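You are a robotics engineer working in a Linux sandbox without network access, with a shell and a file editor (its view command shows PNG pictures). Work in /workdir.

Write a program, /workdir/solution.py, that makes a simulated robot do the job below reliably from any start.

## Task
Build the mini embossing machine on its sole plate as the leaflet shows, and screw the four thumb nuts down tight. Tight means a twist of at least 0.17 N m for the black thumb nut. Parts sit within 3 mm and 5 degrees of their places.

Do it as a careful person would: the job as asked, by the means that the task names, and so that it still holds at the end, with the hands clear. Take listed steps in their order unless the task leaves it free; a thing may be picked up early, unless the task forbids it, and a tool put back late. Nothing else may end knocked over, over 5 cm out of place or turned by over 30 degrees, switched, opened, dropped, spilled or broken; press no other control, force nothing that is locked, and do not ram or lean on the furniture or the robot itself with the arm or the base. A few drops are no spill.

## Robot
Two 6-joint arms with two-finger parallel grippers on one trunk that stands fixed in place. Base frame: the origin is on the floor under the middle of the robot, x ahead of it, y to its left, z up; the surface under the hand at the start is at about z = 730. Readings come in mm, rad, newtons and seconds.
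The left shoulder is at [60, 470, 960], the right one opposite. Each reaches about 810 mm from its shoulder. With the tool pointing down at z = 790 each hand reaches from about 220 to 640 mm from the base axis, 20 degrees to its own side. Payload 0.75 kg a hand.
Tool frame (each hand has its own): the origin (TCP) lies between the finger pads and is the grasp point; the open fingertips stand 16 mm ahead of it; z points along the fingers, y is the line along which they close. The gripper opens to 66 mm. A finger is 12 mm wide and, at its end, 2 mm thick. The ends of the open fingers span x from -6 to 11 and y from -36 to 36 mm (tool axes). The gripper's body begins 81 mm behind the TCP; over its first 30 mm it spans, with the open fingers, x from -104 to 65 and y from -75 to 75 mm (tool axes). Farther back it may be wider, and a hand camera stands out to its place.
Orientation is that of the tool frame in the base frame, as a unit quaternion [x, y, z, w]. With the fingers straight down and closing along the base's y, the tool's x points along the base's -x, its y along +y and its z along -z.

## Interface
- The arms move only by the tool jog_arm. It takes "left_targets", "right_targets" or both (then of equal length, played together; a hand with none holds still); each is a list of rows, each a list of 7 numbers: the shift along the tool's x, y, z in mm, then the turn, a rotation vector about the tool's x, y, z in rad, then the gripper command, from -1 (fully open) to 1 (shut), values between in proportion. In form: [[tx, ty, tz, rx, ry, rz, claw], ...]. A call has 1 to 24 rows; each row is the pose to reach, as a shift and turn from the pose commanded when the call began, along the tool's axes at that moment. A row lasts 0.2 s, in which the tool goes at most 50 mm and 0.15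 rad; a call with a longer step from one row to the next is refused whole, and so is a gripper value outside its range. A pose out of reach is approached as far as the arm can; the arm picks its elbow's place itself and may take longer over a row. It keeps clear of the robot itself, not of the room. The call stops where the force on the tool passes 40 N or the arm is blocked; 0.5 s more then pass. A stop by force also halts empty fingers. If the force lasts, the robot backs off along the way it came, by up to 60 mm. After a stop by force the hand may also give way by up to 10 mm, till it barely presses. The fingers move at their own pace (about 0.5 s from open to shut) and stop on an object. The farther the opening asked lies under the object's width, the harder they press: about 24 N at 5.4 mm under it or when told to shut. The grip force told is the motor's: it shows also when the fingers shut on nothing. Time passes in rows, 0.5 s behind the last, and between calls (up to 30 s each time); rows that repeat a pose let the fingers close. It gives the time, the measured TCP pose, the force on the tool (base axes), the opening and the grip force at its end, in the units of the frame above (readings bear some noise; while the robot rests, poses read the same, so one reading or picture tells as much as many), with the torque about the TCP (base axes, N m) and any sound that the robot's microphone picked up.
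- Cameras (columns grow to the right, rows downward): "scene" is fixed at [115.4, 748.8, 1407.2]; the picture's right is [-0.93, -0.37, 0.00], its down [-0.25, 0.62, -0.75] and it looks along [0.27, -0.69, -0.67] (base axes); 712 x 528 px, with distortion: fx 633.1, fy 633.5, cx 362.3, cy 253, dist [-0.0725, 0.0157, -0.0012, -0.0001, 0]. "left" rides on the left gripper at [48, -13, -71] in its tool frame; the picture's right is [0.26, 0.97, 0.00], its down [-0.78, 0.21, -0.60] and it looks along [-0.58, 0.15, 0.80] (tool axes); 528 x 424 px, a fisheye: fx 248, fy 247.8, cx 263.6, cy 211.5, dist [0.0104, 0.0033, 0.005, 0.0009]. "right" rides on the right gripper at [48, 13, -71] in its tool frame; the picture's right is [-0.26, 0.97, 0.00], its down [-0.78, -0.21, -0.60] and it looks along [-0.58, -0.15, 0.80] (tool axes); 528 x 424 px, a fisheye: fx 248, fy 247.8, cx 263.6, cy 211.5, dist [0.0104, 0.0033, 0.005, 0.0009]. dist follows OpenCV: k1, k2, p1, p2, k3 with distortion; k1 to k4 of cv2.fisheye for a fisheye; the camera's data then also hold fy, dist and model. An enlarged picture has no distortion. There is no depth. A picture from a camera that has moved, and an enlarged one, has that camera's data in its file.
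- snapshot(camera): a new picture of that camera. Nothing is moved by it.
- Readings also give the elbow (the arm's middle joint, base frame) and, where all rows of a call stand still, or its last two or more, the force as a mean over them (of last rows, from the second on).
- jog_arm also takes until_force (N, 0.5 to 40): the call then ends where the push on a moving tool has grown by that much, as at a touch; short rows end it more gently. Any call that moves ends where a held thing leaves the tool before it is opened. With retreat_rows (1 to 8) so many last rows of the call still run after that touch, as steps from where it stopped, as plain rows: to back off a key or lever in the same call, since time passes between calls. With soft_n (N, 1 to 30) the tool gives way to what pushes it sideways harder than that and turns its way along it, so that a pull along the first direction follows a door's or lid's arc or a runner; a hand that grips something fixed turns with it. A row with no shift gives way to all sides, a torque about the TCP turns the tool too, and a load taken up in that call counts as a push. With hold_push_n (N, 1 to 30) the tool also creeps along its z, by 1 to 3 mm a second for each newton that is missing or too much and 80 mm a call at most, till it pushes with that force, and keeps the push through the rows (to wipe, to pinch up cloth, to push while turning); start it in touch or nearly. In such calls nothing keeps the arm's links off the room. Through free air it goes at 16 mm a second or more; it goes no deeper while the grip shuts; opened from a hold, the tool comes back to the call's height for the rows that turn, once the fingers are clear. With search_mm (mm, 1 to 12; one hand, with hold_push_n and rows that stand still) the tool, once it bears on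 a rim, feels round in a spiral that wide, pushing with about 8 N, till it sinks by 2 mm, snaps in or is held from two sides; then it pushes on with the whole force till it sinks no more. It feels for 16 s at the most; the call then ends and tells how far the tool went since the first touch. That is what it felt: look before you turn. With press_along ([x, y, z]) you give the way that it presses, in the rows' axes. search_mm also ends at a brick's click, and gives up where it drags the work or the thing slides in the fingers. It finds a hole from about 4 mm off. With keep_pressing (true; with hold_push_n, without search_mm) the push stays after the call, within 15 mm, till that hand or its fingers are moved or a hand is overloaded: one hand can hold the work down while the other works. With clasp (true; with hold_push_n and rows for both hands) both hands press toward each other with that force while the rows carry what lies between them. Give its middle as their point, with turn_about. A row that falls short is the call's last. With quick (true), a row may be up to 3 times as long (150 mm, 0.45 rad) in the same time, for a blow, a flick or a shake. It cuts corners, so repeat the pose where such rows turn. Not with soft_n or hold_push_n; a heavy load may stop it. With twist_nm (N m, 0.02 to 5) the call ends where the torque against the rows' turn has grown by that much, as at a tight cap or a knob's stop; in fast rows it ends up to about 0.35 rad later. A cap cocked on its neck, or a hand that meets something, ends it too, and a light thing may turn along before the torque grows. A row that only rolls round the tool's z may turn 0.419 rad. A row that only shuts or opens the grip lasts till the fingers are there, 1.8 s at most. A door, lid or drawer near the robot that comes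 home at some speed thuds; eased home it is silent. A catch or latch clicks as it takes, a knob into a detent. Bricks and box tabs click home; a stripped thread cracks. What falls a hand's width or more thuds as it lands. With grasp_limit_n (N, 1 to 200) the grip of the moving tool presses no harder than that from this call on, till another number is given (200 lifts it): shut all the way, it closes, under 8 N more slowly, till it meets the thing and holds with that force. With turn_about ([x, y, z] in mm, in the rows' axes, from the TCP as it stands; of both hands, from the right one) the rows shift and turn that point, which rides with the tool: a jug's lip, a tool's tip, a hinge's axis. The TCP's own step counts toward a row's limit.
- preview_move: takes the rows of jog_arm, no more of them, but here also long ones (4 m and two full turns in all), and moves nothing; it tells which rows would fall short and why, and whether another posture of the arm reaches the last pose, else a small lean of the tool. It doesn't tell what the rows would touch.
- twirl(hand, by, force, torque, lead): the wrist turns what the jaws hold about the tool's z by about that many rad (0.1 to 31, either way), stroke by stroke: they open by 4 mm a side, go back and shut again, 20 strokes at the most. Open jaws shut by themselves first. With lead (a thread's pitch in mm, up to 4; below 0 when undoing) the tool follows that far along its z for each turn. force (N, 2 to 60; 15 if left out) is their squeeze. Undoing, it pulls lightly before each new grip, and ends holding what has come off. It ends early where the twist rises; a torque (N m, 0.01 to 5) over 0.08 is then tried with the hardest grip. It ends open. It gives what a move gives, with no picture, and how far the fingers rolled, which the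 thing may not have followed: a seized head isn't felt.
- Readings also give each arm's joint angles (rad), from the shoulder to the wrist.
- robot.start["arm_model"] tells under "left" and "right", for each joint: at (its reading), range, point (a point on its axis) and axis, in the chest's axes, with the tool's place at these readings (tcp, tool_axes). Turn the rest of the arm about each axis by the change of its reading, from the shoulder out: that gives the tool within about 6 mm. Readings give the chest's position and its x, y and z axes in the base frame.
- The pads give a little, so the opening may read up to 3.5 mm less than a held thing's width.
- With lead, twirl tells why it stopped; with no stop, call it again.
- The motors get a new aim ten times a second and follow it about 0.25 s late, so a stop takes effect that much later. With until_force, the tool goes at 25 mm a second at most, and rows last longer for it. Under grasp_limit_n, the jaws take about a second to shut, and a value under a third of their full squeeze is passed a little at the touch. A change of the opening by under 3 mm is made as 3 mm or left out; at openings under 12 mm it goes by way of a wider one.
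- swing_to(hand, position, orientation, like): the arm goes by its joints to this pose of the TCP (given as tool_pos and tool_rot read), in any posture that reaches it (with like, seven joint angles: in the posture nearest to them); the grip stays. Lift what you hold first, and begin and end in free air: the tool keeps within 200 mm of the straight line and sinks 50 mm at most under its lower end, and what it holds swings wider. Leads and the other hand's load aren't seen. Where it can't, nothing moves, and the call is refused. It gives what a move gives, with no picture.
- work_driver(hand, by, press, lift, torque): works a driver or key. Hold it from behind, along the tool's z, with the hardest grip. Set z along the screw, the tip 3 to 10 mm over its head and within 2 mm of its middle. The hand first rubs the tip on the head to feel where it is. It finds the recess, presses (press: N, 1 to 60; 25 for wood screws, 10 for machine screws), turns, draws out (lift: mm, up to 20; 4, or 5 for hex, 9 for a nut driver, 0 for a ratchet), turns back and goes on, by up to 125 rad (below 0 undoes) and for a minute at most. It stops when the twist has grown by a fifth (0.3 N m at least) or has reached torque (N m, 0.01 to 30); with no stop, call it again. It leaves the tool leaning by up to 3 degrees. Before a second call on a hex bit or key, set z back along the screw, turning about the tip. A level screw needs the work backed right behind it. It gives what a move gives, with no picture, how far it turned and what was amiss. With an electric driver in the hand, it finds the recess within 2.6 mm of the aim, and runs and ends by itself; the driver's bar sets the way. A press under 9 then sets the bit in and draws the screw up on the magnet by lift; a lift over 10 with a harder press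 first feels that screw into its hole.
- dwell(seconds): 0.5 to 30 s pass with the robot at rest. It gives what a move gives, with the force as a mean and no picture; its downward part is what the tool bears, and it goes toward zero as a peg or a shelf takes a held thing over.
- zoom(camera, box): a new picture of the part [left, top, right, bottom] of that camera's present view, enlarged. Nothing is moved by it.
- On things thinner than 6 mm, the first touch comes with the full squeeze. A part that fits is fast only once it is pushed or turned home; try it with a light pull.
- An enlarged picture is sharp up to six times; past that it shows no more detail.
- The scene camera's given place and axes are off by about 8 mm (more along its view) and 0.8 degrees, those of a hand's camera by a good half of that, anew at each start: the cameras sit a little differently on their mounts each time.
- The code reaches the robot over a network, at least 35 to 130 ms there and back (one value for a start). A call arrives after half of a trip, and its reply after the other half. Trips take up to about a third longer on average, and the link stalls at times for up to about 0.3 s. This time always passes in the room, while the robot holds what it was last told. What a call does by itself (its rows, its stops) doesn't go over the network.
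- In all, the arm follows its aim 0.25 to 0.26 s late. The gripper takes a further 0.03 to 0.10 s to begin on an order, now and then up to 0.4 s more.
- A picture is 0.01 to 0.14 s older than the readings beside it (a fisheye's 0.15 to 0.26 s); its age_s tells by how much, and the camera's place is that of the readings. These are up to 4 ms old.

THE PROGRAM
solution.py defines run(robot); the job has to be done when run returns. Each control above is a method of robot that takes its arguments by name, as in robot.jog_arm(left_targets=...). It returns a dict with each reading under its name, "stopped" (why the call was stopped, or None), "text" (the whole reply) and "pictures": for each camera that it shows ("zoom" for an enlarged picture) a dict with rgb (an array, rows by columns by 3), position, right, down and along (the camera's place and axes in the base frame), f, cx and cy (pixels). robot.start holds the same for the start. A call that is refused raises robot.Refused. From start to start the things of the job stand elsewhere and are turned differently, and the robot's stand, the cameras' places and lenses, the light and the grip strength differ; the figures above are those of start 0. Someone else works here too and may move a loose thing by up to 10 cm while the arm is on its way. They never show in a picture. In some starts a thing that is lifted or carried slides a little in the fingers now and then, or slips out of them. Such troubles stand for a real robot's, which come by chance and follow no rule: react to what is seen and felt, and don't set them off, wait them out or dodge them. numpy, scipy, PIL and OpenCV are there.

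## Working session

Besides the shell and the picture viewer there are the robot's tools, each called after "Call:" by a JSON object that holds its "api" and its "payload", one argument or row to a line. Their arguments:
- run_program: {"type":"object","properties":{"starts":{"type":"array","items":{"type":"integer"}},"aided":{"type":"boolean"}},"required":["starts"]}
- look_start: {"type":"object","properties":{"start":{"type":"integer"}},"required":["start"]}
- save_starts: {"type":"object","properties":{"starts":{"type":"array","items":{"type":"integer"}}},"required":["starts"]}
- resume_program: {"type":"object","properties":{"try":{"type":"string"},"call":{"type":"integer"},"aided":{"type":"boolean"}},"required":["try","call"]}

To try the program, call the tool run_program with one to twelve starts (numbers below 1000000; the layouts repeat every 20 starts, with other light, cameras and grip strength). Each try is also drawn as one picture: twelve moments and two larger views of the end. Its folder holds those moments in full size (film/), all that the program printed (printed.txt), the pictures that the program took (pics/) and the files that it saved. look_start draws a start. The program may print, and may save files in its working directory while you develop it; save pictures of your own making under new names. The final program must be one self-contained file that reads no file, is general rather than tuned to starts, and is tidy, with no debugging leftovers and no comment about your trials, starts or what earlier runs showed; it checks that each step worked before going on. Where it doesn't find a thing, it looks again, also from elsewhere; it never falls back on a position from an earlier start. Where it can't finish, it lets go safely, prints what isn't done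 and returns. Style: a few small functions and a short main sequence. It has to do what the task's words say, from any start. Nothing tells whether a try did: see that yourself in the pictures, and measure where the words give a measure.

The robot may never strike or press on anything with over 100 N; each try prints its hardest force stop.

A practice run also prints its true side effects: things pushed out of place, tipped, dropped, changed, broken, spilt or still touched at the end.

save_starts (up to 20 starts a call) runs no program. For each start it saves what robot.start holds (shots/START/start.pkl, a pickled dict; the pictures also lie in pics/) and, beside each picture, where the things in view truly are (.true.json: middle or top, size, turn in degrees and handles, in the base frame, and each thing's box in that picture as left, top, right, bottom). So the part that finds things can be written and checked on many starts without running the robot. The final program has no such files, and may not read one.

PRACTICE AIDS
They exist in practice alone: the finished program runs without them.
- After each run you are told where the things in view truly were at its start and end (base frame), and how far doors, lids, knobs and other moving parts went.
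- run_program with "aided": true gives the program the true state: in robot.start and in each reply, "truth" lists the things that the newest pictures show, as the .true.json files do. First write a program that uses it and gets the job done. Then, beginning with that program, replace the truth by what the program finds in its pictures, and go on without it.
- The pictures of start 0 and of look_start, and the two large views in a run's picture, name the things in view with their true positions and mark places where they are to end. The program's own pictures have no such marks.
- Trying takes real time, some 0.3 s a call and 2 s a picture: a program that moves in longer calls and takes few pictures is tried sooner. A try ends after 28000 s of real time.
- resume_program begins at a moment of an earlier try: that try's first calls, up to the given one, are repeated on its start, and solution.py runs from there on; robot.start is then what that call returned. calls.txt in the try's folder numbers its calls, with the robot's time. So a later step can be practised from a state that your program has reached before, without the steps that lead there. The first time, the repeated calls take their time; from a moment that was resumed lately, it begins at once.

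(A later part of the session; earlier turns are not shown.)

```bash
cd /workdir; ls; wc -l src/*.py; cat src/a_geometry.py src/b_shapes.py
```

```text
__pycache__
core0.py
dev.py
devrun.py
exphelp.py
explib.py
machine.py
pics
runs
shots
solution.py
src
start0
t1.py
t10.py
t11.py
t12.py
t13.py
t14.py
t2.py
t20.py
t21.py
t22.py
t23.py
t24.py
t25.py
t26.py
t27.py
t28.py
t29.py
t3.py
t30.py
t31.py
t32.py
t33.py
t34.py
t35.py
t4.py
t5.py
t6.py
t7.py
t8.py
t9.py
tmp
tools_montage.py
vis0.py
   76 src/a_geometry.py
  160 src/b_shapes.py
  146 src/c_pictures.py
  234 src/d_arm.py
   56 src/e_finding.py
  175 src/f_fitting.py
  117 src/g_bench.py
  154 src/h_planning.py
 1118 total
"""Builds the mini embossing machine with two soft arms and their hand cameras.

Lengths are in mm. The world frame has its origin on the mat, under the middle of the sole plate,
and its axes along the mat's grid. Each arm calibrates itself against that grid. Parts are found
by fitting their edges to pictures, and every move of a part is planned from a set of grasps.
"""
import collections
import functools
import itertools

import cv2
import numpy as np
from numpy.linalg import inv, norm
from scipy.optimize import least_squares
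from scipy.spatial import ConvexHull, KDTree
from scipy.spatial.transform import Rotation

X, Y, Z = np.eye(3)


class Trouble(Exception):
    """A step did not work."""


# ---------------------------------------------------------------- geometry

def pose(shift=(0, 0, 0), turn=(0, 0, 0)):
    """4 x 4 poses from shifts and rotation vectors; both may be stacks."""
    shift, turn = np.broadcast_arrays(np.asarray(shift, float), np.asarray(turn, float))
    out = np.zeros(shift.shape[:-1] + (4, 4))
    out[..., :3, :3] = Rotation.from_rotvec(turn.reshape(-1, 3).copy()).as_matrix().reshape(turn.shape + (3,))
    out[..., :3, 3], out[..., 3, 3] = shift, 1
    return out


def spin(axis, degrees):
    return pose(turn=np.radians(degrees)[..., None] * axis)


def vector(poses):
    """Shift and rotation vector of poses, as six numbers each."""
    turn = Rotation.from_matrix(poses[..., :3, :3].reshape(-1, 3, 3)).as_rotvec()
    return np.concatenate([poses[..., :3, 3], turn.reshape(poses.shape[:-2] + (3,))], -1)


def apply(poses, points):
    return points @ poses[..., :3, :3].swapaxes(-1, -2) + (poses[..., None, :3, 3] if poses.ndim > 2 else poses[:3, 3])


def combos(*stacks):
    """All products of one pose from each stack."""
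    out = np.eye(4)[None]
    for stack in stacks:
        out = (out[:, None] @ np.reshape(stack, (-1, 4, 4))).reshape(-1, 4, 4)
    return out


def unit(v):
    return v / (norm(v, axis=-1, keepdims=True) + 1e-12)


def lattice(*axes):
    return np.array(list(itertools.product(*axes)), float)


def gap(a, b):
    """Distance (mm) and angle (degrees) between poses."""
    step = vector(inv(a) @ b)
    return norm(step[..., :3], axis=-1), np.degrees(norm(step[..., 3:], axis=-1))


def line(start, end):
    """Closely spaced poses on the straight way between two poses."""
    step = vector(inv(start) @ end)
    steps = np.linspace(0, step, int(max(norm(step[:3]) / 2, norm(step[3:]) / .01)) + 2)[1:]
    return start @ pose(steps[:, :3], steps[:, 3:])


# ---------------------------------------------------------------- the parts

def ring(radius, count=24):
    angles = (np.arange(count) + .5) * 2 * np.pi / count
    return radius * np.c_[np.cos(angles), np.sin(angles)]


def rounded(length, width, radius):
    corners = ring(radius, 16)
    return corners + np.sign(corners) * [length / 2 - radius, width / 2 - radius]


def prism(outline, low, high, axis=2):
    return np.vstack([np.insert(np.asarray(outline, float), axis, end, axis=1) for end in (low, high)])


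def circle(radius, centre, normal):
    points = np.insert(ring(radius, 16), 2, 0, axis=1) + centre
    return np.vstack([points, points[:1]]), normal


class Shape:
    """Convex solids, with outlines and thin dark ticks on their faces, cut into short edges that a picture can show."""

    def __init__(self, solids, marks=(), ticks=()):
        self.corners, self.planes, pieces, skin = np.vstack(solids), [], [], []
        for points in solids:
            hull = ConvexHull(points)
            normals = hull.equations[:, :3]
            self.planes.append(np.unique(hull.equations.round(3), axis=0))
            for face, corners in enumerate(hull.simplices):
                a, b, c = points[corners]
                shares = lattice(*(np.linspace(0, 1, int(norm(end - a) / 2.5) + 2) for end in (b, c)))
                skin.append(a + shares[shares.sum(1) < 1.001] @ [b - a, c - a])
                for k, other in enumerate(hull.neighbors[face]):
                    if other > face and normals[face] @ normals[other] < .9995:
                        pieces += self.cut(*points[np.delete(corners, k)], normals[face], normals[other])
        for points, normal in marks:
                pieces += self.cut(a, b, normal, normal)
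        self.thin = np.arange(len(pieces) + len(ticks)) >= len(pieces)
        pieces += [(middle, 4 * Y, Z, Z) for middle in ticks]
        self.middle = (self.corners.min(0) + self.corners.max(0)) / 2
        self.middles, self.steps, self.side_a, self.side_b = np.array(pieces).transpose(1, 0, 2)
        fold = (self.side_a * self.side_b).sum(1)
        self.drawn = fold > .9999
        self.sharp = (fold < .8) | self.drawn
        skin = np.vstack([self.corners, self.middles, *skin])
        self.skin = skin[np.unique(np.round(skin / 4), axis=0, return_index=True)[1]]

    @staticmethod
    def cut(a, b, side_a, side_b):
        count = int(norm(b - a) / 4) + 1
        return [(a + (b - a) * (k + .5) / count, (b - a) / count, side_a, side_b) for k in range(count)]

    def hides(self, eye, points, grow=-.3):
        """Which points the shape, grown by so much, hides from the eye."""
        hidden = np.zeros(len(points), bool)
        for planes in self.planes:
            slope = (points - eye) @ planes[:, :3].T + 1e-9
            share = (grow - planes[:, 3] - planes[:, :3] @ eye) / slope
            hidden |= np.where(slope < 0, share, 0).max(1) < np.where(slope > 0, share, 1).min(1).clip(max=1)
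        return hidden

    def edges(self, eye):
        """Indices of the edge pieces that show from the eye."""
        sight = self.middles - eye
        a, b = (self.side_a * sight).sum(1) < 0, (self.side_b * sight).sum(1) < 0
        index = np.nonzero((a != b) | (self.sharp & a))[0]
        return index[~self.hides(eye, self.middles[index])]


TIP = np.array([2, 0, 16])
GRID = 25
BOARD = np.array([[-185, -370], [135, 370]])
TABLE = -17
ROD_TOP = 110
RODS = lattice((-28, 28), (-46, 46), (0,))
BRACKETS = [lattice(sx * np.array(xs), sy * np.array(ys), (0, 7)) for sx in (-1, 1) for sy in (-1, 1)
            for xs, ys in (((73.5, 80.5), (36.5, 63.5)), ((53.5, 80.5), (56.5, 63.5)))]
PLATE = Shape([prism(rounded(146, 112, 6), 0, 10), *BRACKETS, *(prism(ring(3, 12), 10, ROD_TOP) + rod for rod in RODS),
               *(prism(ring(3, 12), 10, 17) + pin for pin in lattice((-48, 48), (-18, 18), (0,)))])


def ground(points):
    """The height of the mat or the table under points."""
    return np.where(((points[..., :2] > BOARD[0]) & (points[..., :2] < BOARD[1])).all(-1), 0., TABLE)


def pinches(axis, width, spots, depth=5, toll=0):
    """Grasps that close along an axis of the part, at these spots, from all round: tool poses, widths and tolls."""
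    facing = spin(Z, -90) if axis[0] else spin(X, 90) if axis[2] else np.eye(4)
    tools = combos(pose(spots), facing, spin(Y, np.arange(0, 360, 7.5)), spin(Z, np.array([0, 180])), pose(depth * Z - TIP))
    return tools, np.full(len(tools), width), np.full(len(tools), toll)


class Kind:
    """A kind of part: its shape and colour, the turns that leave it the same, the ways it can lie, and its grasps."""

    def __reduce__(self): return [k for k, v in globals().items() if v is self and k.isupper()][0]  # DEV

    def __init__(self, name, count, shape, colour, same, lying, grasps, lifts=(0, 3, 6), holder=None, twins=()):
        self.name, self.count, self.shape, self.colour, self.same = name, count, shape, colour, same
        self.tips, self.lifts, self.twins = colour not in ('steel', 'black'), lifts, twins
        turns = np.array([spin(axis, degrees) for axis, degrees in lying])
        self.rests = pose(-apply(turns, shape.corners)[..., 2].min(1)[:, None] * Z
                          - apply(turns, shape.middle[None])[:, 0] * [1, 1, 0]) @ turns
        self.found_in = self.rests if holder is None else np.vstack([[pose(holder * Z)], self.rests])
        self.grasps, self.widths, self.tolls = map(np.concatenate, zip(*grasps))


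def block(name, height, grooves):
    marks = [circle(4, (x, 0, z), Z if z else -Z) for x in (-28, 28) for z in (0, height)]
    for z in grooves:
        up, angles = (Z if z else -Z), np.linspace(0, np.pi, 7)[:, None]
        arc = 4.5 * (np.cos(angles) * X - np.sin(angles) * up) + z * Z
        marks += [(arc + 7 * side, side) for side in (Y, -Y)] + [(end + 7 * np.array([Y, -Y]), up) for end in arc[[0, -1]]]
    along, flips = (-26, -13, 0, 13, 26), [np.eye(4), pose(height * Z, np.pi * X)]
    return Kind(f'{name} bearing block', 2, Shape([prism(rounded(76, 14, 4), 0, height)], marks), name,
                combos(HALF_TURN, flips[:len(grooves)]),
                [(X, 0), (X, 90), (Y, 90), (X, 180)][:5 - len(grooves)],
                [pinches(Y, 14, lattice(along, (0,), sorted({6, height / 2, height - 6, height - 11}))),
                 pinches(Y, 14, lattice((-32, 0, 32), (0,), (3, height - 3)), 3, toll=1),
                 pinches(Z, height, lattice((-16, 16, -32, 32), (0,), (height / 2,)), 3),
                 pinches(Z, height, lattice((-16, 16, -33, 33), (-4, 4), (height / 2,)), 2, toll=1)],
                lifts=(0, 6, 12, 20, 30, 42, 56, 70), twins=flips)


HALF_TURN = spin(Z, np.array([0, 180]))
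ROLLER = np.vstack([prism(ring(10.8), -36, 36, 1), prism(ring(9.8), -37, 37, 1)]), prism(ring(4.1, 12), -53.7, 53.7, 1)
CRANK = (prism(np.vstack([ring(7.6, 16), ring(7.6, 16) - [0, 36.5]]), -62.3, -56.5, 1),
         prism(ring(6.5, 12) - [0, 36.5], -86, -62.3, 1))
ROLLER_GRASPS = pinches(X, 22, lattice((0,), (-12, 0, 12), (0,)), 7)
TEAL, CREAM, ORANGE = block('teal', 20, [20]), block('cream', 42, [0, 42]), block('orange', 24, [0])
PLAIN = Kind('plain roller', 1, Shape(ROLLER), 'steel', combos(HALF_TURN, spin(Y, np.arange(0, 360, 10))), [(X, 0)],
             [ROLLER_GRASPS], holder=21.8)
CRANKED = Kind('roller with crank', 1, Shape(ROLLER + CRANK), 'steel', np.eye(4)[None], [(Y, 83), (Y, -83)],
               [(spin(Y, roll) @ ROLLER_GRASPS[0], *ROLLER_GRASPS[1:]) for roll in range(-90, 90, 10)], holder=50)
BED_SHAPE = Shape([prism([(-28, 0), (20, 0), (28, 23), (28, 27.2), (25.2, 30), (-28, 30)], -29, 29, 1)],
                  [(lattice((-25.5, 22.5), (-26, 26), (30,))[[0, 1, 3, 2, 0]], Z)],
                  [*lattice(np.arange(-23.1, 21, 4.8), (-24, 24), (30,)), *lattice((-3.9, 20.1), (-20, 20), (30,))])
BED = Kind('feed bed', 2, BED_SHAPE, 'cream', np.eye(4)[None], [(X, 0), (X, 180), (X, 90), (X, -90), (Y, -90)],
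           [pinches(Y, 58, lattice((-15, 0, 15), (0,), (9, 16, 23))), pinches(X, 56, lattice((0,), (-14, 0, 14), (26,)), 2),
            pinches(Z, 30, lattice((-15, 0, 12), (-15, 0, 15), (15,)))],
           lifts=(0, 3, 6, 8, 10), twins=combos(spin(Z, np.arange(0, 360, 90)), pose(np.outer((-1, 2), X))))
HOOD_SHAPE = Shape([prism(lattice((-38, 38), (-53, 53)), 0, 6), prism(rounded(12, 38, 4), 6, 24)],
                   [circle(3.9, rod + 6 * Z, Z) for rod in RODS])
HOOD = Kind('hood', 1, HOOD_SHAPE, 'teal', HALF_TURN, [(X, 0)], [pinches(X, 12, lattice((0,), (-9, 0, 9), (15, 18)))], holder=8.2)
NUT_SHAPE = Shape([prism(ring(6.6, 16), 0, 9),
                   np.vstack([prism(ring(11.6, 16), 10.5, 20.3), prism(ring(11.3, 16), 21, 21), prism(ring(6.6, 16), 8, 8)])],
                  [circle(3.3, (0, 0, 21), Z), circle(3.3, (0, 0, 0), -Z)])
NUT = Kind('thumb nut', 4, NUT_SHAPE, 'black', spin(Z, np.arange(0, 360, 15)), [(X, 0), (X, 180), (X, 90), (X, 62)],
           [pinches(Y, 23, [[0, 0, 15.5]]), pinches(Y, 23, [[0, 0, 15.5]], 2, toll=.5), pinches(Y, 13, [[0, 0, 3.5]], 2, toll=.5)],
           lifts=(7,))
KINDS = HOOD, TEAL, ORANGE, NUT, CRANKED, PLAIN, BED, CREAM
LEAFLET = ((TEAL, pose([(0, 46, 10), (0, -46, 10)])), (PLAIN, pose([(0, 0, 30)])), (BED, combos(HALF_TURN, pose((40, 0, 10)))),
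           (CREAM, pose([(0, 46, 30), (0, -46, 30)])), (CRANKED, pose([(0, 0, 72)])), (ORANGE, pose([(0, 46, 72), (0, -46, 72)])),
           (HOOD, pose([(0, 0, 96)])), (NUT, pose(RODS + 102 * Z)))
```

```bash
cd /workdir; cat src/c_pictures.py src/d_arm.py
```

```text
# ---------------------------------------------------------------- pictures

class Picture:
    """A hand camera's picture, with the camera's pose in the world."""

    def __init__(self, data, camera):
        self.rgb, self.camera, self.blockers = np.asarray(data['rgb']), camera, []
        self.focal = np.array([data['f'], data.get('fy', data['f'])])
        self.centre = np.array([data['cx'], data['cy']])
        self.fisheye = np.r_[1, data['dist']][::-1] if data.get('model') == 'fisheye' else None

    def project(self, points):
        local = apply(inv(self.camera), points)
        if self.fisheye is None:
            return local[..., :2] / np.maximum(local[..., 2:], 1e-3) * self.focal + self.centre
        angle = np.arctan2(norm(local[..., :2], axis=-1, keepdims=True), local[..., 2:])
        return unit(local[..., :2]) * angle * np.polyval(self.fisheye, angle ** 2) * self.focal + self.centre

    def rays(self, pixels):
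        """Directions in the camera's frame."""
        flat = (pixels - self.centre) / self.focal
        angle = radius = norm(flat, axis=-1, keepdims=True)
        if self.fisheye is None:
            angle = np.arctan(radius)
        else:
            for _ in range(5):
                angle = radius / np.polyval(self.fisheye, angle ** 2)
        return np.concatenate([unit(flat) * np.sin(angle), np.cos(angle)], -1)

    def on_level(self, pixels, height):
        """The world points at that height which the pixels show."""
        rays, eye = self.rays(pixels) @ self.camera[:3, :3].T, self.camera[:3, 3]
        return eye + rays * (height - eye[2]) / np.minimum(rays[..., 2:], -1e-3)

    def tones(self):
        """The picture without its thin bright lines."""
        return blur(cv2.morphologyEx(blur(np.sqrt(self.rgb + np.float32(8)), .6), cv2.MORPH_OPEN, np.ones((5, 5))), .6)

    def grey(self):
        """The colour of the mat, from the greyish pixels where it should be."""
        pixels = lattice(*(np.arange(4, size, 8) for size in self.rgb.shape[1::-1]))
        colours = self.rgb[tuple(pixels.astype(int).T[::-1])].astype(float)
        mat = (ground(self.on_level(pixels, 0)) == 0) & (np.ptp(colours, axis=1) < .25 * colours.max(1)) & (colours.max(1) > 75)
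        return np.median(colours[mat], axis=0) if mat.sum() > 50 else np.full(3, np.median(colours))

    def shows(self, points):
        """Which points lie in the picture and aren't hidden by the fingers or other known things."""
        pixels = self.project(points)
        good = ((pixels >= 4) & (pixels < np.array(self.rgb.shape[1::-1]) - 5)).all(-1)
        for shape, place in self.blockers:
            back = inv(place)
            good[good] = ~shape.hides(apply(back, self.camera[:3, 3]), apply(back, points[good]), grow=.7)
        return good


def blur(image, sigma):
    return cv2.GaussianBlur(image, (0, 0), sigma)


def slope(image, dx, dy):
    return cv2.Sobel(image, cv2.CV_32F, dx, dy, ksize=3, scale=(dx + dy) / 8)


def grid_lines(picture):
    """Points on thin bright lines over grey, and the lines' directions there."""
    rgb = picture.rgb.astype(np.float32)
    grey = blur(np.log(rgb.mean(2) + 25), 1.1)
    gx, gy, xx, yy, xy = (slope(grey, *order) for order in ((1, 0), (0, 1), (2, 0), (0, 2), (1, 1)))
    weight = np.clip(np.hypot((xx - yy) / 2, xy) - (xx + yy) / 2, 0, .02) ** 2 / (np.hypot(yy - xx, 2 * xy) + 1e-9)
    angle = np.arctan2(blur(-2 * xy * weight, 2.5), blur((yy - xx) * weight, 2.5)) / 2
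    nx, ny = np.cos(angle), np.sin(angle)
    curve = xx * nx * nx + 2 * xy * nx * ny + yy * ny * ny
    offset = -(gx * nx + gy * ny) / np.minimum(curve, -1e-6)
    colour, smooth = blur(rgb, 2), blur(grey, 2.5)
    good = ((curve < -.003) & (abs(offset) * np.maximum(abs(nx), abs(ny)) < .5) & (colour.mean(2) > 45)
            & (colour[..., 0] < 1.2 * colour[..., 2]) & (colour[..., 0] > .7 * colour[..., 2])
            & (np.hypot(slope(smooth, 1, 0), slope(smooth, 0, 1)) < .015))
    _, labels, stats, _ = cv2.connectedComponentsWithStats(good.astype(np.uint8))
    good &= (stats[:, cv2.CC_STAT_AREA] >= 6)[labels]
    normals = np.c_[nx[good], ny[good]]
    return np.argwhere(good)[:, ::-1] + offset[good][:, None] * normals, normals[:, ::-1] * [1, -1]


def wrap(value, period=GRID):
    return (value + period / 2) % period - period / 2


def rough_camera(camera, rays, planes):
    """Turns the camera till the lines run along x or y, then shifts it till they fall on the grid."""
    turn, each = camera[:3, :3], np.arange(len(rays))
    for scale in (.15, .12, .1, .07, .05, .04, .03, .03):
        normals, sight = planes @ turn.T, rays @ turn.T
        errors = normals[:, :2] / np.sqrt(1 - sight[:, :2] ** 2)
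        along = abs(errors).argmin(1)
        weight = 1 / (1 + (errors[each, along] / scale) ** 2) ** 2
        jacobian = np.cross(normals, np.eye(3)[along]) / np.sqrt(1 - sight[each, along, None] ** 2)
        step = np.linalg.solve(jacobian.T * weight @ jacobian + 2 * np.eye(3), jacobian.T * weight @ errors[each, along])
        turn = pose(turn=-step)[:3, :3] @ turn
    heights, best = camera[2, 3] + np.arange(-35, 35, 1.), (-1, camera)
    for tilt in pose(turn=lattice((-.03, 0, .03), (-.03, 0, .03), (0,)))[:, :3, :3]:
        sight = rays @ (tilt @ turn).T
        waves = np.exp(-2j * np.pi / GRID * np.outer(heights, sight[each, 1 - along] / sight[:, 2]).astype(np.float32))
        sums = waves @ ((weight * sight[:, 2] ** 4)[:, None] * np.eye(2)[1 - along])
        k = abs(sums).sum(1).argmax()
        if abs(sums[k]).sum() > best[0]:
            found = pose([*camera[:2, 3] + wrap(-np.angle(sums[k]) * GRID / 2 / np.pi - camera[:2, 3]), heights[k]])
            found[:3, :3] = tilt @ turn
            best = abs(sums[k]).sum(), found
    return best[1]


def fit_grid(picture, rough):
    """Corrects the picture's camera pose by the mat's grid. Tells how many line points agree."""
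    pixels, directions = grid_lines(picture)
    reach = 60 if rough else 3
    spots = picture.on_level(pixels, 0)
    keep = (norm(spots - picture.camera[:3, 3], axis=1) < 2.2 * picture.camera[2, 3]) & (
        (spots[:, :2] > BOARD[0] + 10 - reach) & (spots[:, :2] < BOARD[1] - 10 + reach)).all(1)
    if keep.sum() < 60:
        return 0
    rays = picture.rays(pixels[keep])
    planes = unit(np.cross(rays, picture.rays(pixels[keep] + directions[keep])))
    camera = rough_camera(picture.camera, rays, planes) if rough else picture.camera
    skew = (planes @ camera[:3, :3].T)[:, :2]
    axis, straight = np.eye(3)[abs(skew).argmax(1)], abs(skew).min(1) < .2
    prior, moved = np.diag(1 / np.repeat((10, .1) if rough else (1, .004), 3) ** 2), np.zeros(6)
    for scale in (5, 4, 3, 2, 1.5, 1.2, .8, .5, .5, .5)[0 if rough else 2:]:
        sight = rays @ camera[:3, :3].T
        length = camera[2, 3] / -sight[:, 2:]
        across = axis - Z * (axis * sight).sum(1, keepdims=True) / sight[:, 2:]
        zoom = picture.focal[0] / (length * norm(across, axis=1, keepdims=True))
        errors = wrap(((camera[:3, 3] + sight * length) * axis).sum(1)) * zoom[:, 0]
        jacobian = np.c_[across, np.cross(sight * length, across)] * zoom
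        weight = straight / (1 + (errors / scale) ** 2) ** 2
        step = -np.linalg.solve(jacobian.T * weight @ jacobian + prior, jacobian.T * weight @ errors + prior @ moved)
        moved += step
        camera = pose(camera[:3, 3] + step[:3], step[3:]) @ pose(-camera[:3, 3]) @ camera
    agree = int((weight > .25).sum())
    if agree < max(60, .45 * straight.sum()):
        return 0
    picture.camera = camera
    return agree


# ---------------------------------------------------------------- the arms

UPPER_ARM, FOREARM, HAND = 305.9, 300, 200
LIMITS = np.array([[-2.9, .18, .27, -2.95, .3, -2.95], [2.9, 2.6, 2.6, 2.95, 2.1, 2.95]])
PLAY = np.array([3, 20, 6, 2.5, 4, 3.5]) / 1000
OPEN = 66
SAFE_HEIGHT = 138
HAND_BOXES = np.array([[[-21, -76, -103], [21, 76, -76]], [[-34, -45, -230], [34, 45, -96]],
                       [[36, -32, -130], [73, 32, -64]], [[0, -32, -140], [73, 32, -94]],
                       [[-111, -26, -140], [0, 26, -97]]], np.float32)
# Spread of the calibration's numbers: shoulder place and tilt, joint offsets, camera mount.
SPREAD = np.r_[100, 100, 8, .005, .005, .02, .012, .012, .04, .04, .04, 4, 4, 7, .008, .008, .008]


def forward(joints):
    """Tool poses, from the shoulder, for azimuth, elevation, elbow bend and the wrist's roll, pitch and roll."""
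    out = np.eye(4)
    for k, (axis, length) in enumerate(zip((Z, -Y, Y, X, Y, X), (0, UPPER_ARM, FOREARM, 0, HAND, 0))):
        out = out @ pose(turn=joints[..., k, None] * axis) @ pose(length * X)
    return out @ spin(Y, 90)


def inverse(tools):
    x, y, z, place = (tools[..., :3, k] for k in range(4))
    wrist = place - HAND * z
    azimuth = np.arctan2(wrist[..., 1], wrist[..., 0])
    bend = np.arccos(np.clip(((wrist ** 2).sum(-1) - UPPER_ARM ** 2 - FOREARM ** 2) / (2 * UPPER_ARM * FOREARM), -1, 1))
    elevation = (np.arctan2(wrist[..., 2], norm(wrist[..., :2], axis=-1))
                 + np.arctan2(FOREARM * np.sin(bend), UPPER_ARM + FOREARM * np.cos(bend)))
    rise = elevation - bend
    fore = np.stack([np.cos(rise) * np.cos(azimuth), np.cos(rise) * np.sin(azimuth), np.sin(rise)], -1)
    side = np.stack([-np.sin(azimuth), np.cos(azimuth), 0 * azimuth], -1)
    return np.stack([azimuth, elevation, bend, np.arctan2((z * side).sum(-1), (z * np.cross(side, fore)).sum(-1)),
                     np.arccos(np.clip((z * fore).sum(-1), -1, 1)),
                     np.arctan2((y * fore).sum(-1), -(x * fore).sum(-1))], -1)


def finger(opening, sign, length=70):
    """Corners of a finger, in the tool's frame."""
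    return np.array([[TIP[0] + x * (4.5 + .35 * back), sign * (opening / 2 + y), TIP[2] - back]
                     for back in (0, length) for x in (-1, 1) for y in (.115 * back, min(2 + .49 * back, 28.5))])


FINGERS = {sign: Shape([finger(0, sign)]) for sign in (-1, 1)}


def hand_corners(opening):
    return np.vstack([finger(opening, -1), finger(opening, 1), *(lattice(*box.T) for box in HAND_BOXES)])


class Arm:
    """One arm with its camera. It takes and gives true poses in the world."""

    def __init__(self, robot, side):
        self.robot, self.side, start = robot, side, robot.start
        self.shoulder = np.add(start['chest position'], start['arm_model'][side]['point'][1])
        self.expected = np.r_[self.shoulder - (450, 0, 730 - TABLE), np.zeros(14)]
        self.errors, self.local, self.fixes = self.expected.copy(), np.eye(4), []
        self.opening, self.load, self.play = OPEN, np.zeros((0, 3)), np.zeros(6)
        self.update(start)
        data = start['pictures'][side]
        camera = pose(data['position'] - self.shoulder,
                      Rotation.from_matrix(np.array([data['right'], data['down'], data['along']]).T).as_rotvec())
        self.given_mount = inv(self.read) @ camera
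        self.lens = Picture(data, self.camera)

    def update(self, reply):
        def reading(name):
            return np.array(reply[f'{self.side}_{name}'], float)
        self.read = pose(reading('tool_pos') - self.shoulder, Rotation.from_quat(reading('tool_rot')).as_rotvec())
        self.joints, self.width = inverse(self.read), float(reading('width'))
        self.force, self.moment, self.stopped = reading('wrist_force'), reading('moment'), reply['stopped']

    def model(self, joints, errors):
        return pose(errors[:3], [*errors[3:5], 0]) @ forward(joints + errors[5:11])

    def mount(self, errors):
        return self.given_mount @ pose(errors[11:14], errors[14:])

    @property
    def tool(self):
        return self.local @ self.model(self.joints, self.errors)

    @property
    def camera(self):
        return self.tool @ self.mount(self.errors)

    def solve(self, tools):
        """The joint readings at which the tool truly stands at these poses."""
        return inverse(inv(self.local @ pose(self.errors[:3], [*self.errors[3:5], 0])) @ tools) - self.errors[5:11]

    def slack(self, tools):
        """How far (rad) these poses are inside the joints' limits."""
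        joints = self.solve(tools)
        return np.minimum(joints - LIMITS[0], LIMITS[1] - joints).min(-1)

    def calibrate(self, afresh=False):
        """Fits the arm's errors to all camera poses that the grid gave. The first of them tells which cell is which."""
        joints, seen = map(np.array, zip(*self.fixes))

        def misfit(errors, spread):
            cameras = self.model(joints, errors) @ self.mount(errors)
            shift = seen[:, :3, 3] - cameras[:, :3, 3]
            shift[1:, :2] = wrap(shift[1:, :2])
            shift[1:, :2] /= spread
            return np.r_[shift.ravel() / .5, vector(inv(cameras) @ seen)[:, 3:].ravel() / .0025,
                         (errors - self.expected) / SPREAD]
        for spread in (1e3, 10, 3, 1) if afresh else (1,):
            self.errors = least_squares(misfit, self.errors, x_scale=SPREAD, args=(spread,), max_nfev=25 if afresh else 4,
                                        loss='soft_l1' if spread > 10 else 'cauchy', f_scale=2).x

    def picture(self, data):
        picture = Picture(data, self.camera)
        picture.blockers = [(shape, self.tool @ pose(sign * self.width / 2 * Y)) for sign, shape in FINGERS.items()]
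        return picture

    def snapshot(self):
        return self.picture(self.robot.snapshot(camera=self.side)['pictures'][self.side])

    def look(self):
        """Takes a picture and lets the grid in it correct where the arm believes it is."""
        picture = self.snapshot()
        if fit_grid(picture, rough=False) or fit_grid(picture, rough=True):
            if gap(picture.camera, self.camera)[0] < 6:
                self.fixes.append((self.joints, picture.camera))
                self.calibrate()
                self.local = picture.camera @ inv(self.model(self.joints, self.errors) @ self.mount(self.errors))
        picture.camera = self.lens.camera = self.camera
        return picture

    def zoom(self, point, span):
        """An enlarged picture of so many mm around a point."""
        self.lens.camera = self.camera
        half = np.clip(self.lens.focal[0] * span / 2 / norm(point - self.camera[:3, 3]), 36, 170)
        middle = np.clip(self.lens.project(point), half, np.array(self.lens.rgb.shape[1::-1]) - half)
        box = [int(v) for v in np.r_[middle, middle].round() + int(half) * np.array([-1, -1, 1, 1])]
        return self.picture(self.robot.zoom(camera=self.side, box=box)['pictures']['zoom'])

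    def jog(self, rows, **options):
        claw = 1 - 2 * self.opening / OPEN
        targets = [[*map(float, row), float(claw)] for row in rows]
        self.update(self.robot.jog_arm(**{f'{self.side}_targets': targets}, **options))

    def follow(self, path, pace=40, **options):
        """Drives through closely spaced joint readings, at most so many mm a row. False if it was stopped.
        The command runs ahead of each joint by the play that the joint's friction leaves."""
        band = PLAY * [1, .3 + norm(self.read[:2, 3] - HAND * self.read[:2, 2]) / 750, 1, 1, 1, 1]
        plays = [self.play]
        for step in np.diff(path, axis=0, prepend=[self.joints]):
            plays.append(np.clip(plays[-1] + step * band / .002, -.8 * band, .8 * band))
        aim, ahead = forward(self.joints + self.play), forward(path + plays[1:])
        for _ in range(20):
            steps, rows = vector(inv(aim) @ ahead), [np.zeros(6)]
            while len(steps) and len(rows) < 24 and norm(rows[-1][3:]) < 2.7:
                sizes = np.maximum(norm((steps - rows[-1])[:, :3], axis=1) / pace, norm((steps - rows[-1])[:, 3:], axis=1) / .14)
                count = np.r_[sizes > 1, True].argmax()
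                rows.append(steps[count - 1] if count else rows[-1] + (steps[0] - rows[-1]) / sizes[0])
                steps, ahead = steps[count:], ahead[count:]
            self.jog(rows[1:] + rows[-1:], **options)
            aim = aim @ pose(rows[-1][:3], rows[-1][3:])
            if self.stopped or not len(ahead):
                break
        self.play = np.clip(inverse(aim) - self.joints, -band, band) * (not self.stopped)
        return not self.stopped

    def move(self, tool, **options):
        """A straight move."""
        return self.follow(self.solve(line(self.tool, tool)), **options)

    def settle(self, tool, within=.6, tries=5):
        """Corrects the pose till the soft joints have brought the tool there."""
        for _ in range(tries):
            distance, angle = gap(self.tool, tool)
            if max(distance, angle * .7) < within or not self.move(tool, pace=25):
                break
        return not self.stopped

    def lowest(self, tools):
        return apply(tools, np.vstack([hand_corners(OPEN), self.load]))[..., 2].min(-1)

    def raised(self, tool):
        """The pose lifted over everything on the table, and drawn in where the arm needs that."""
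        lifted = pose(Z * max(SAFE_HEIGHT - self.lowest(tool), 0)) @ tool
        inward = unit((self.errors[:3] - tool[:3, 3] + HAND * tool[:3, 2]) * [1, 1, 0])
        choices = pose(np.arange(0, 100, 5)[:, None] * inward) @ lifted
        return choices[(self.solve(choices)[:, 2] > LIMITS[0, 2]).argmax()]

    def travel(self, tool):
        """Goes up, over and down to a pose."""
        start, end = self.raised(self.tool), self.raised(tool)
        shares = np.linspace(0, 1, 300)[:, None]
        for hump in np.arange(0, .8, .04):
            over = self.solve(start) * (1 - shares) + self.solve(end) * shares
            over[:, 1:3] += hump * np.sin(np.pi * shares) ** .7 * [1, .6]
            if self.lowest(self.model(over[::6], self.errors)).min() > SAFE_HEIGHT - 6:
                break
        path = np.vstack([self.solve(line(self.tool, start)), over])
        if not (self.follow(path) and (gap(end, tool)[0] < 1 or self.move(tool, pace=30))):
            raise Trouble(f'the {self.side} arm met something on its way')

    def grip(self, opening, **options):
        self.opening = opening
        self.jog(np.zeros((2, 6)), **options)

    def viewpoints(self, point, distance):
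        """Poses in reach from which the camera sees a point from above, clear of the fingers, and their slants."""
        ray = self.lens.rays(self.lens.centre - [0, 55])
        aimed = pose(turn=np.cross(ray, Z) / norm(ray[:2]) * np.arccos(ray[2])) @ inv(self.mount(self.errors))
        slants = np.radians(np.vstack([[0, 0], ring(12, 8), ring(24, 8), ring(36, 12)]))
        tools = combos(pose(point, np.c_[slants, 0 * slants[:, 0]]), spin(Z, np.arange(0, 360, 20)),
                       pose(distance * Z, np.pi * X) @ aimed)
        good = (self.slack(tools) > .12) & (self.lowest(tools) > SAFE_HEIGHT - 10)
        return tools[good], np.repeat(norm(slants, axis=1), 18)[good]

    def view(self, point, distance=260, unlike=()):
        """Goes to see a point: steeply and with little travel, or else as unlike some earlier joint readings as may be."""
        for farther in (0, 30, 60):
            tools, slants = self.viewpoints(np.asarray(point, float), distance + farther)
            if len(tools):
                joints = self.solve(tools)
                cost = 6 * slants + abs(joints - self.joints).max(1)
                for earlier in unlike:
                    cost += 8 * np.exp(-norm((joints - earlier) * [0, 0, 0, 1.5, 1.5, .7], axis=1))
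                self.travel(tools[cost.argmin()])
                return True
        return False

    def park(self):
        sign = np.sign(self.shoulder[1])
        home = np.array([-.3 * sign, 1.3, 1.5, 0, 1.2, np.clip(self.joints[5], -2.5, 2.5)])
        if abs(self.joints - home).max() > .15:
            self.travel(self.model(home, self.errors))
```

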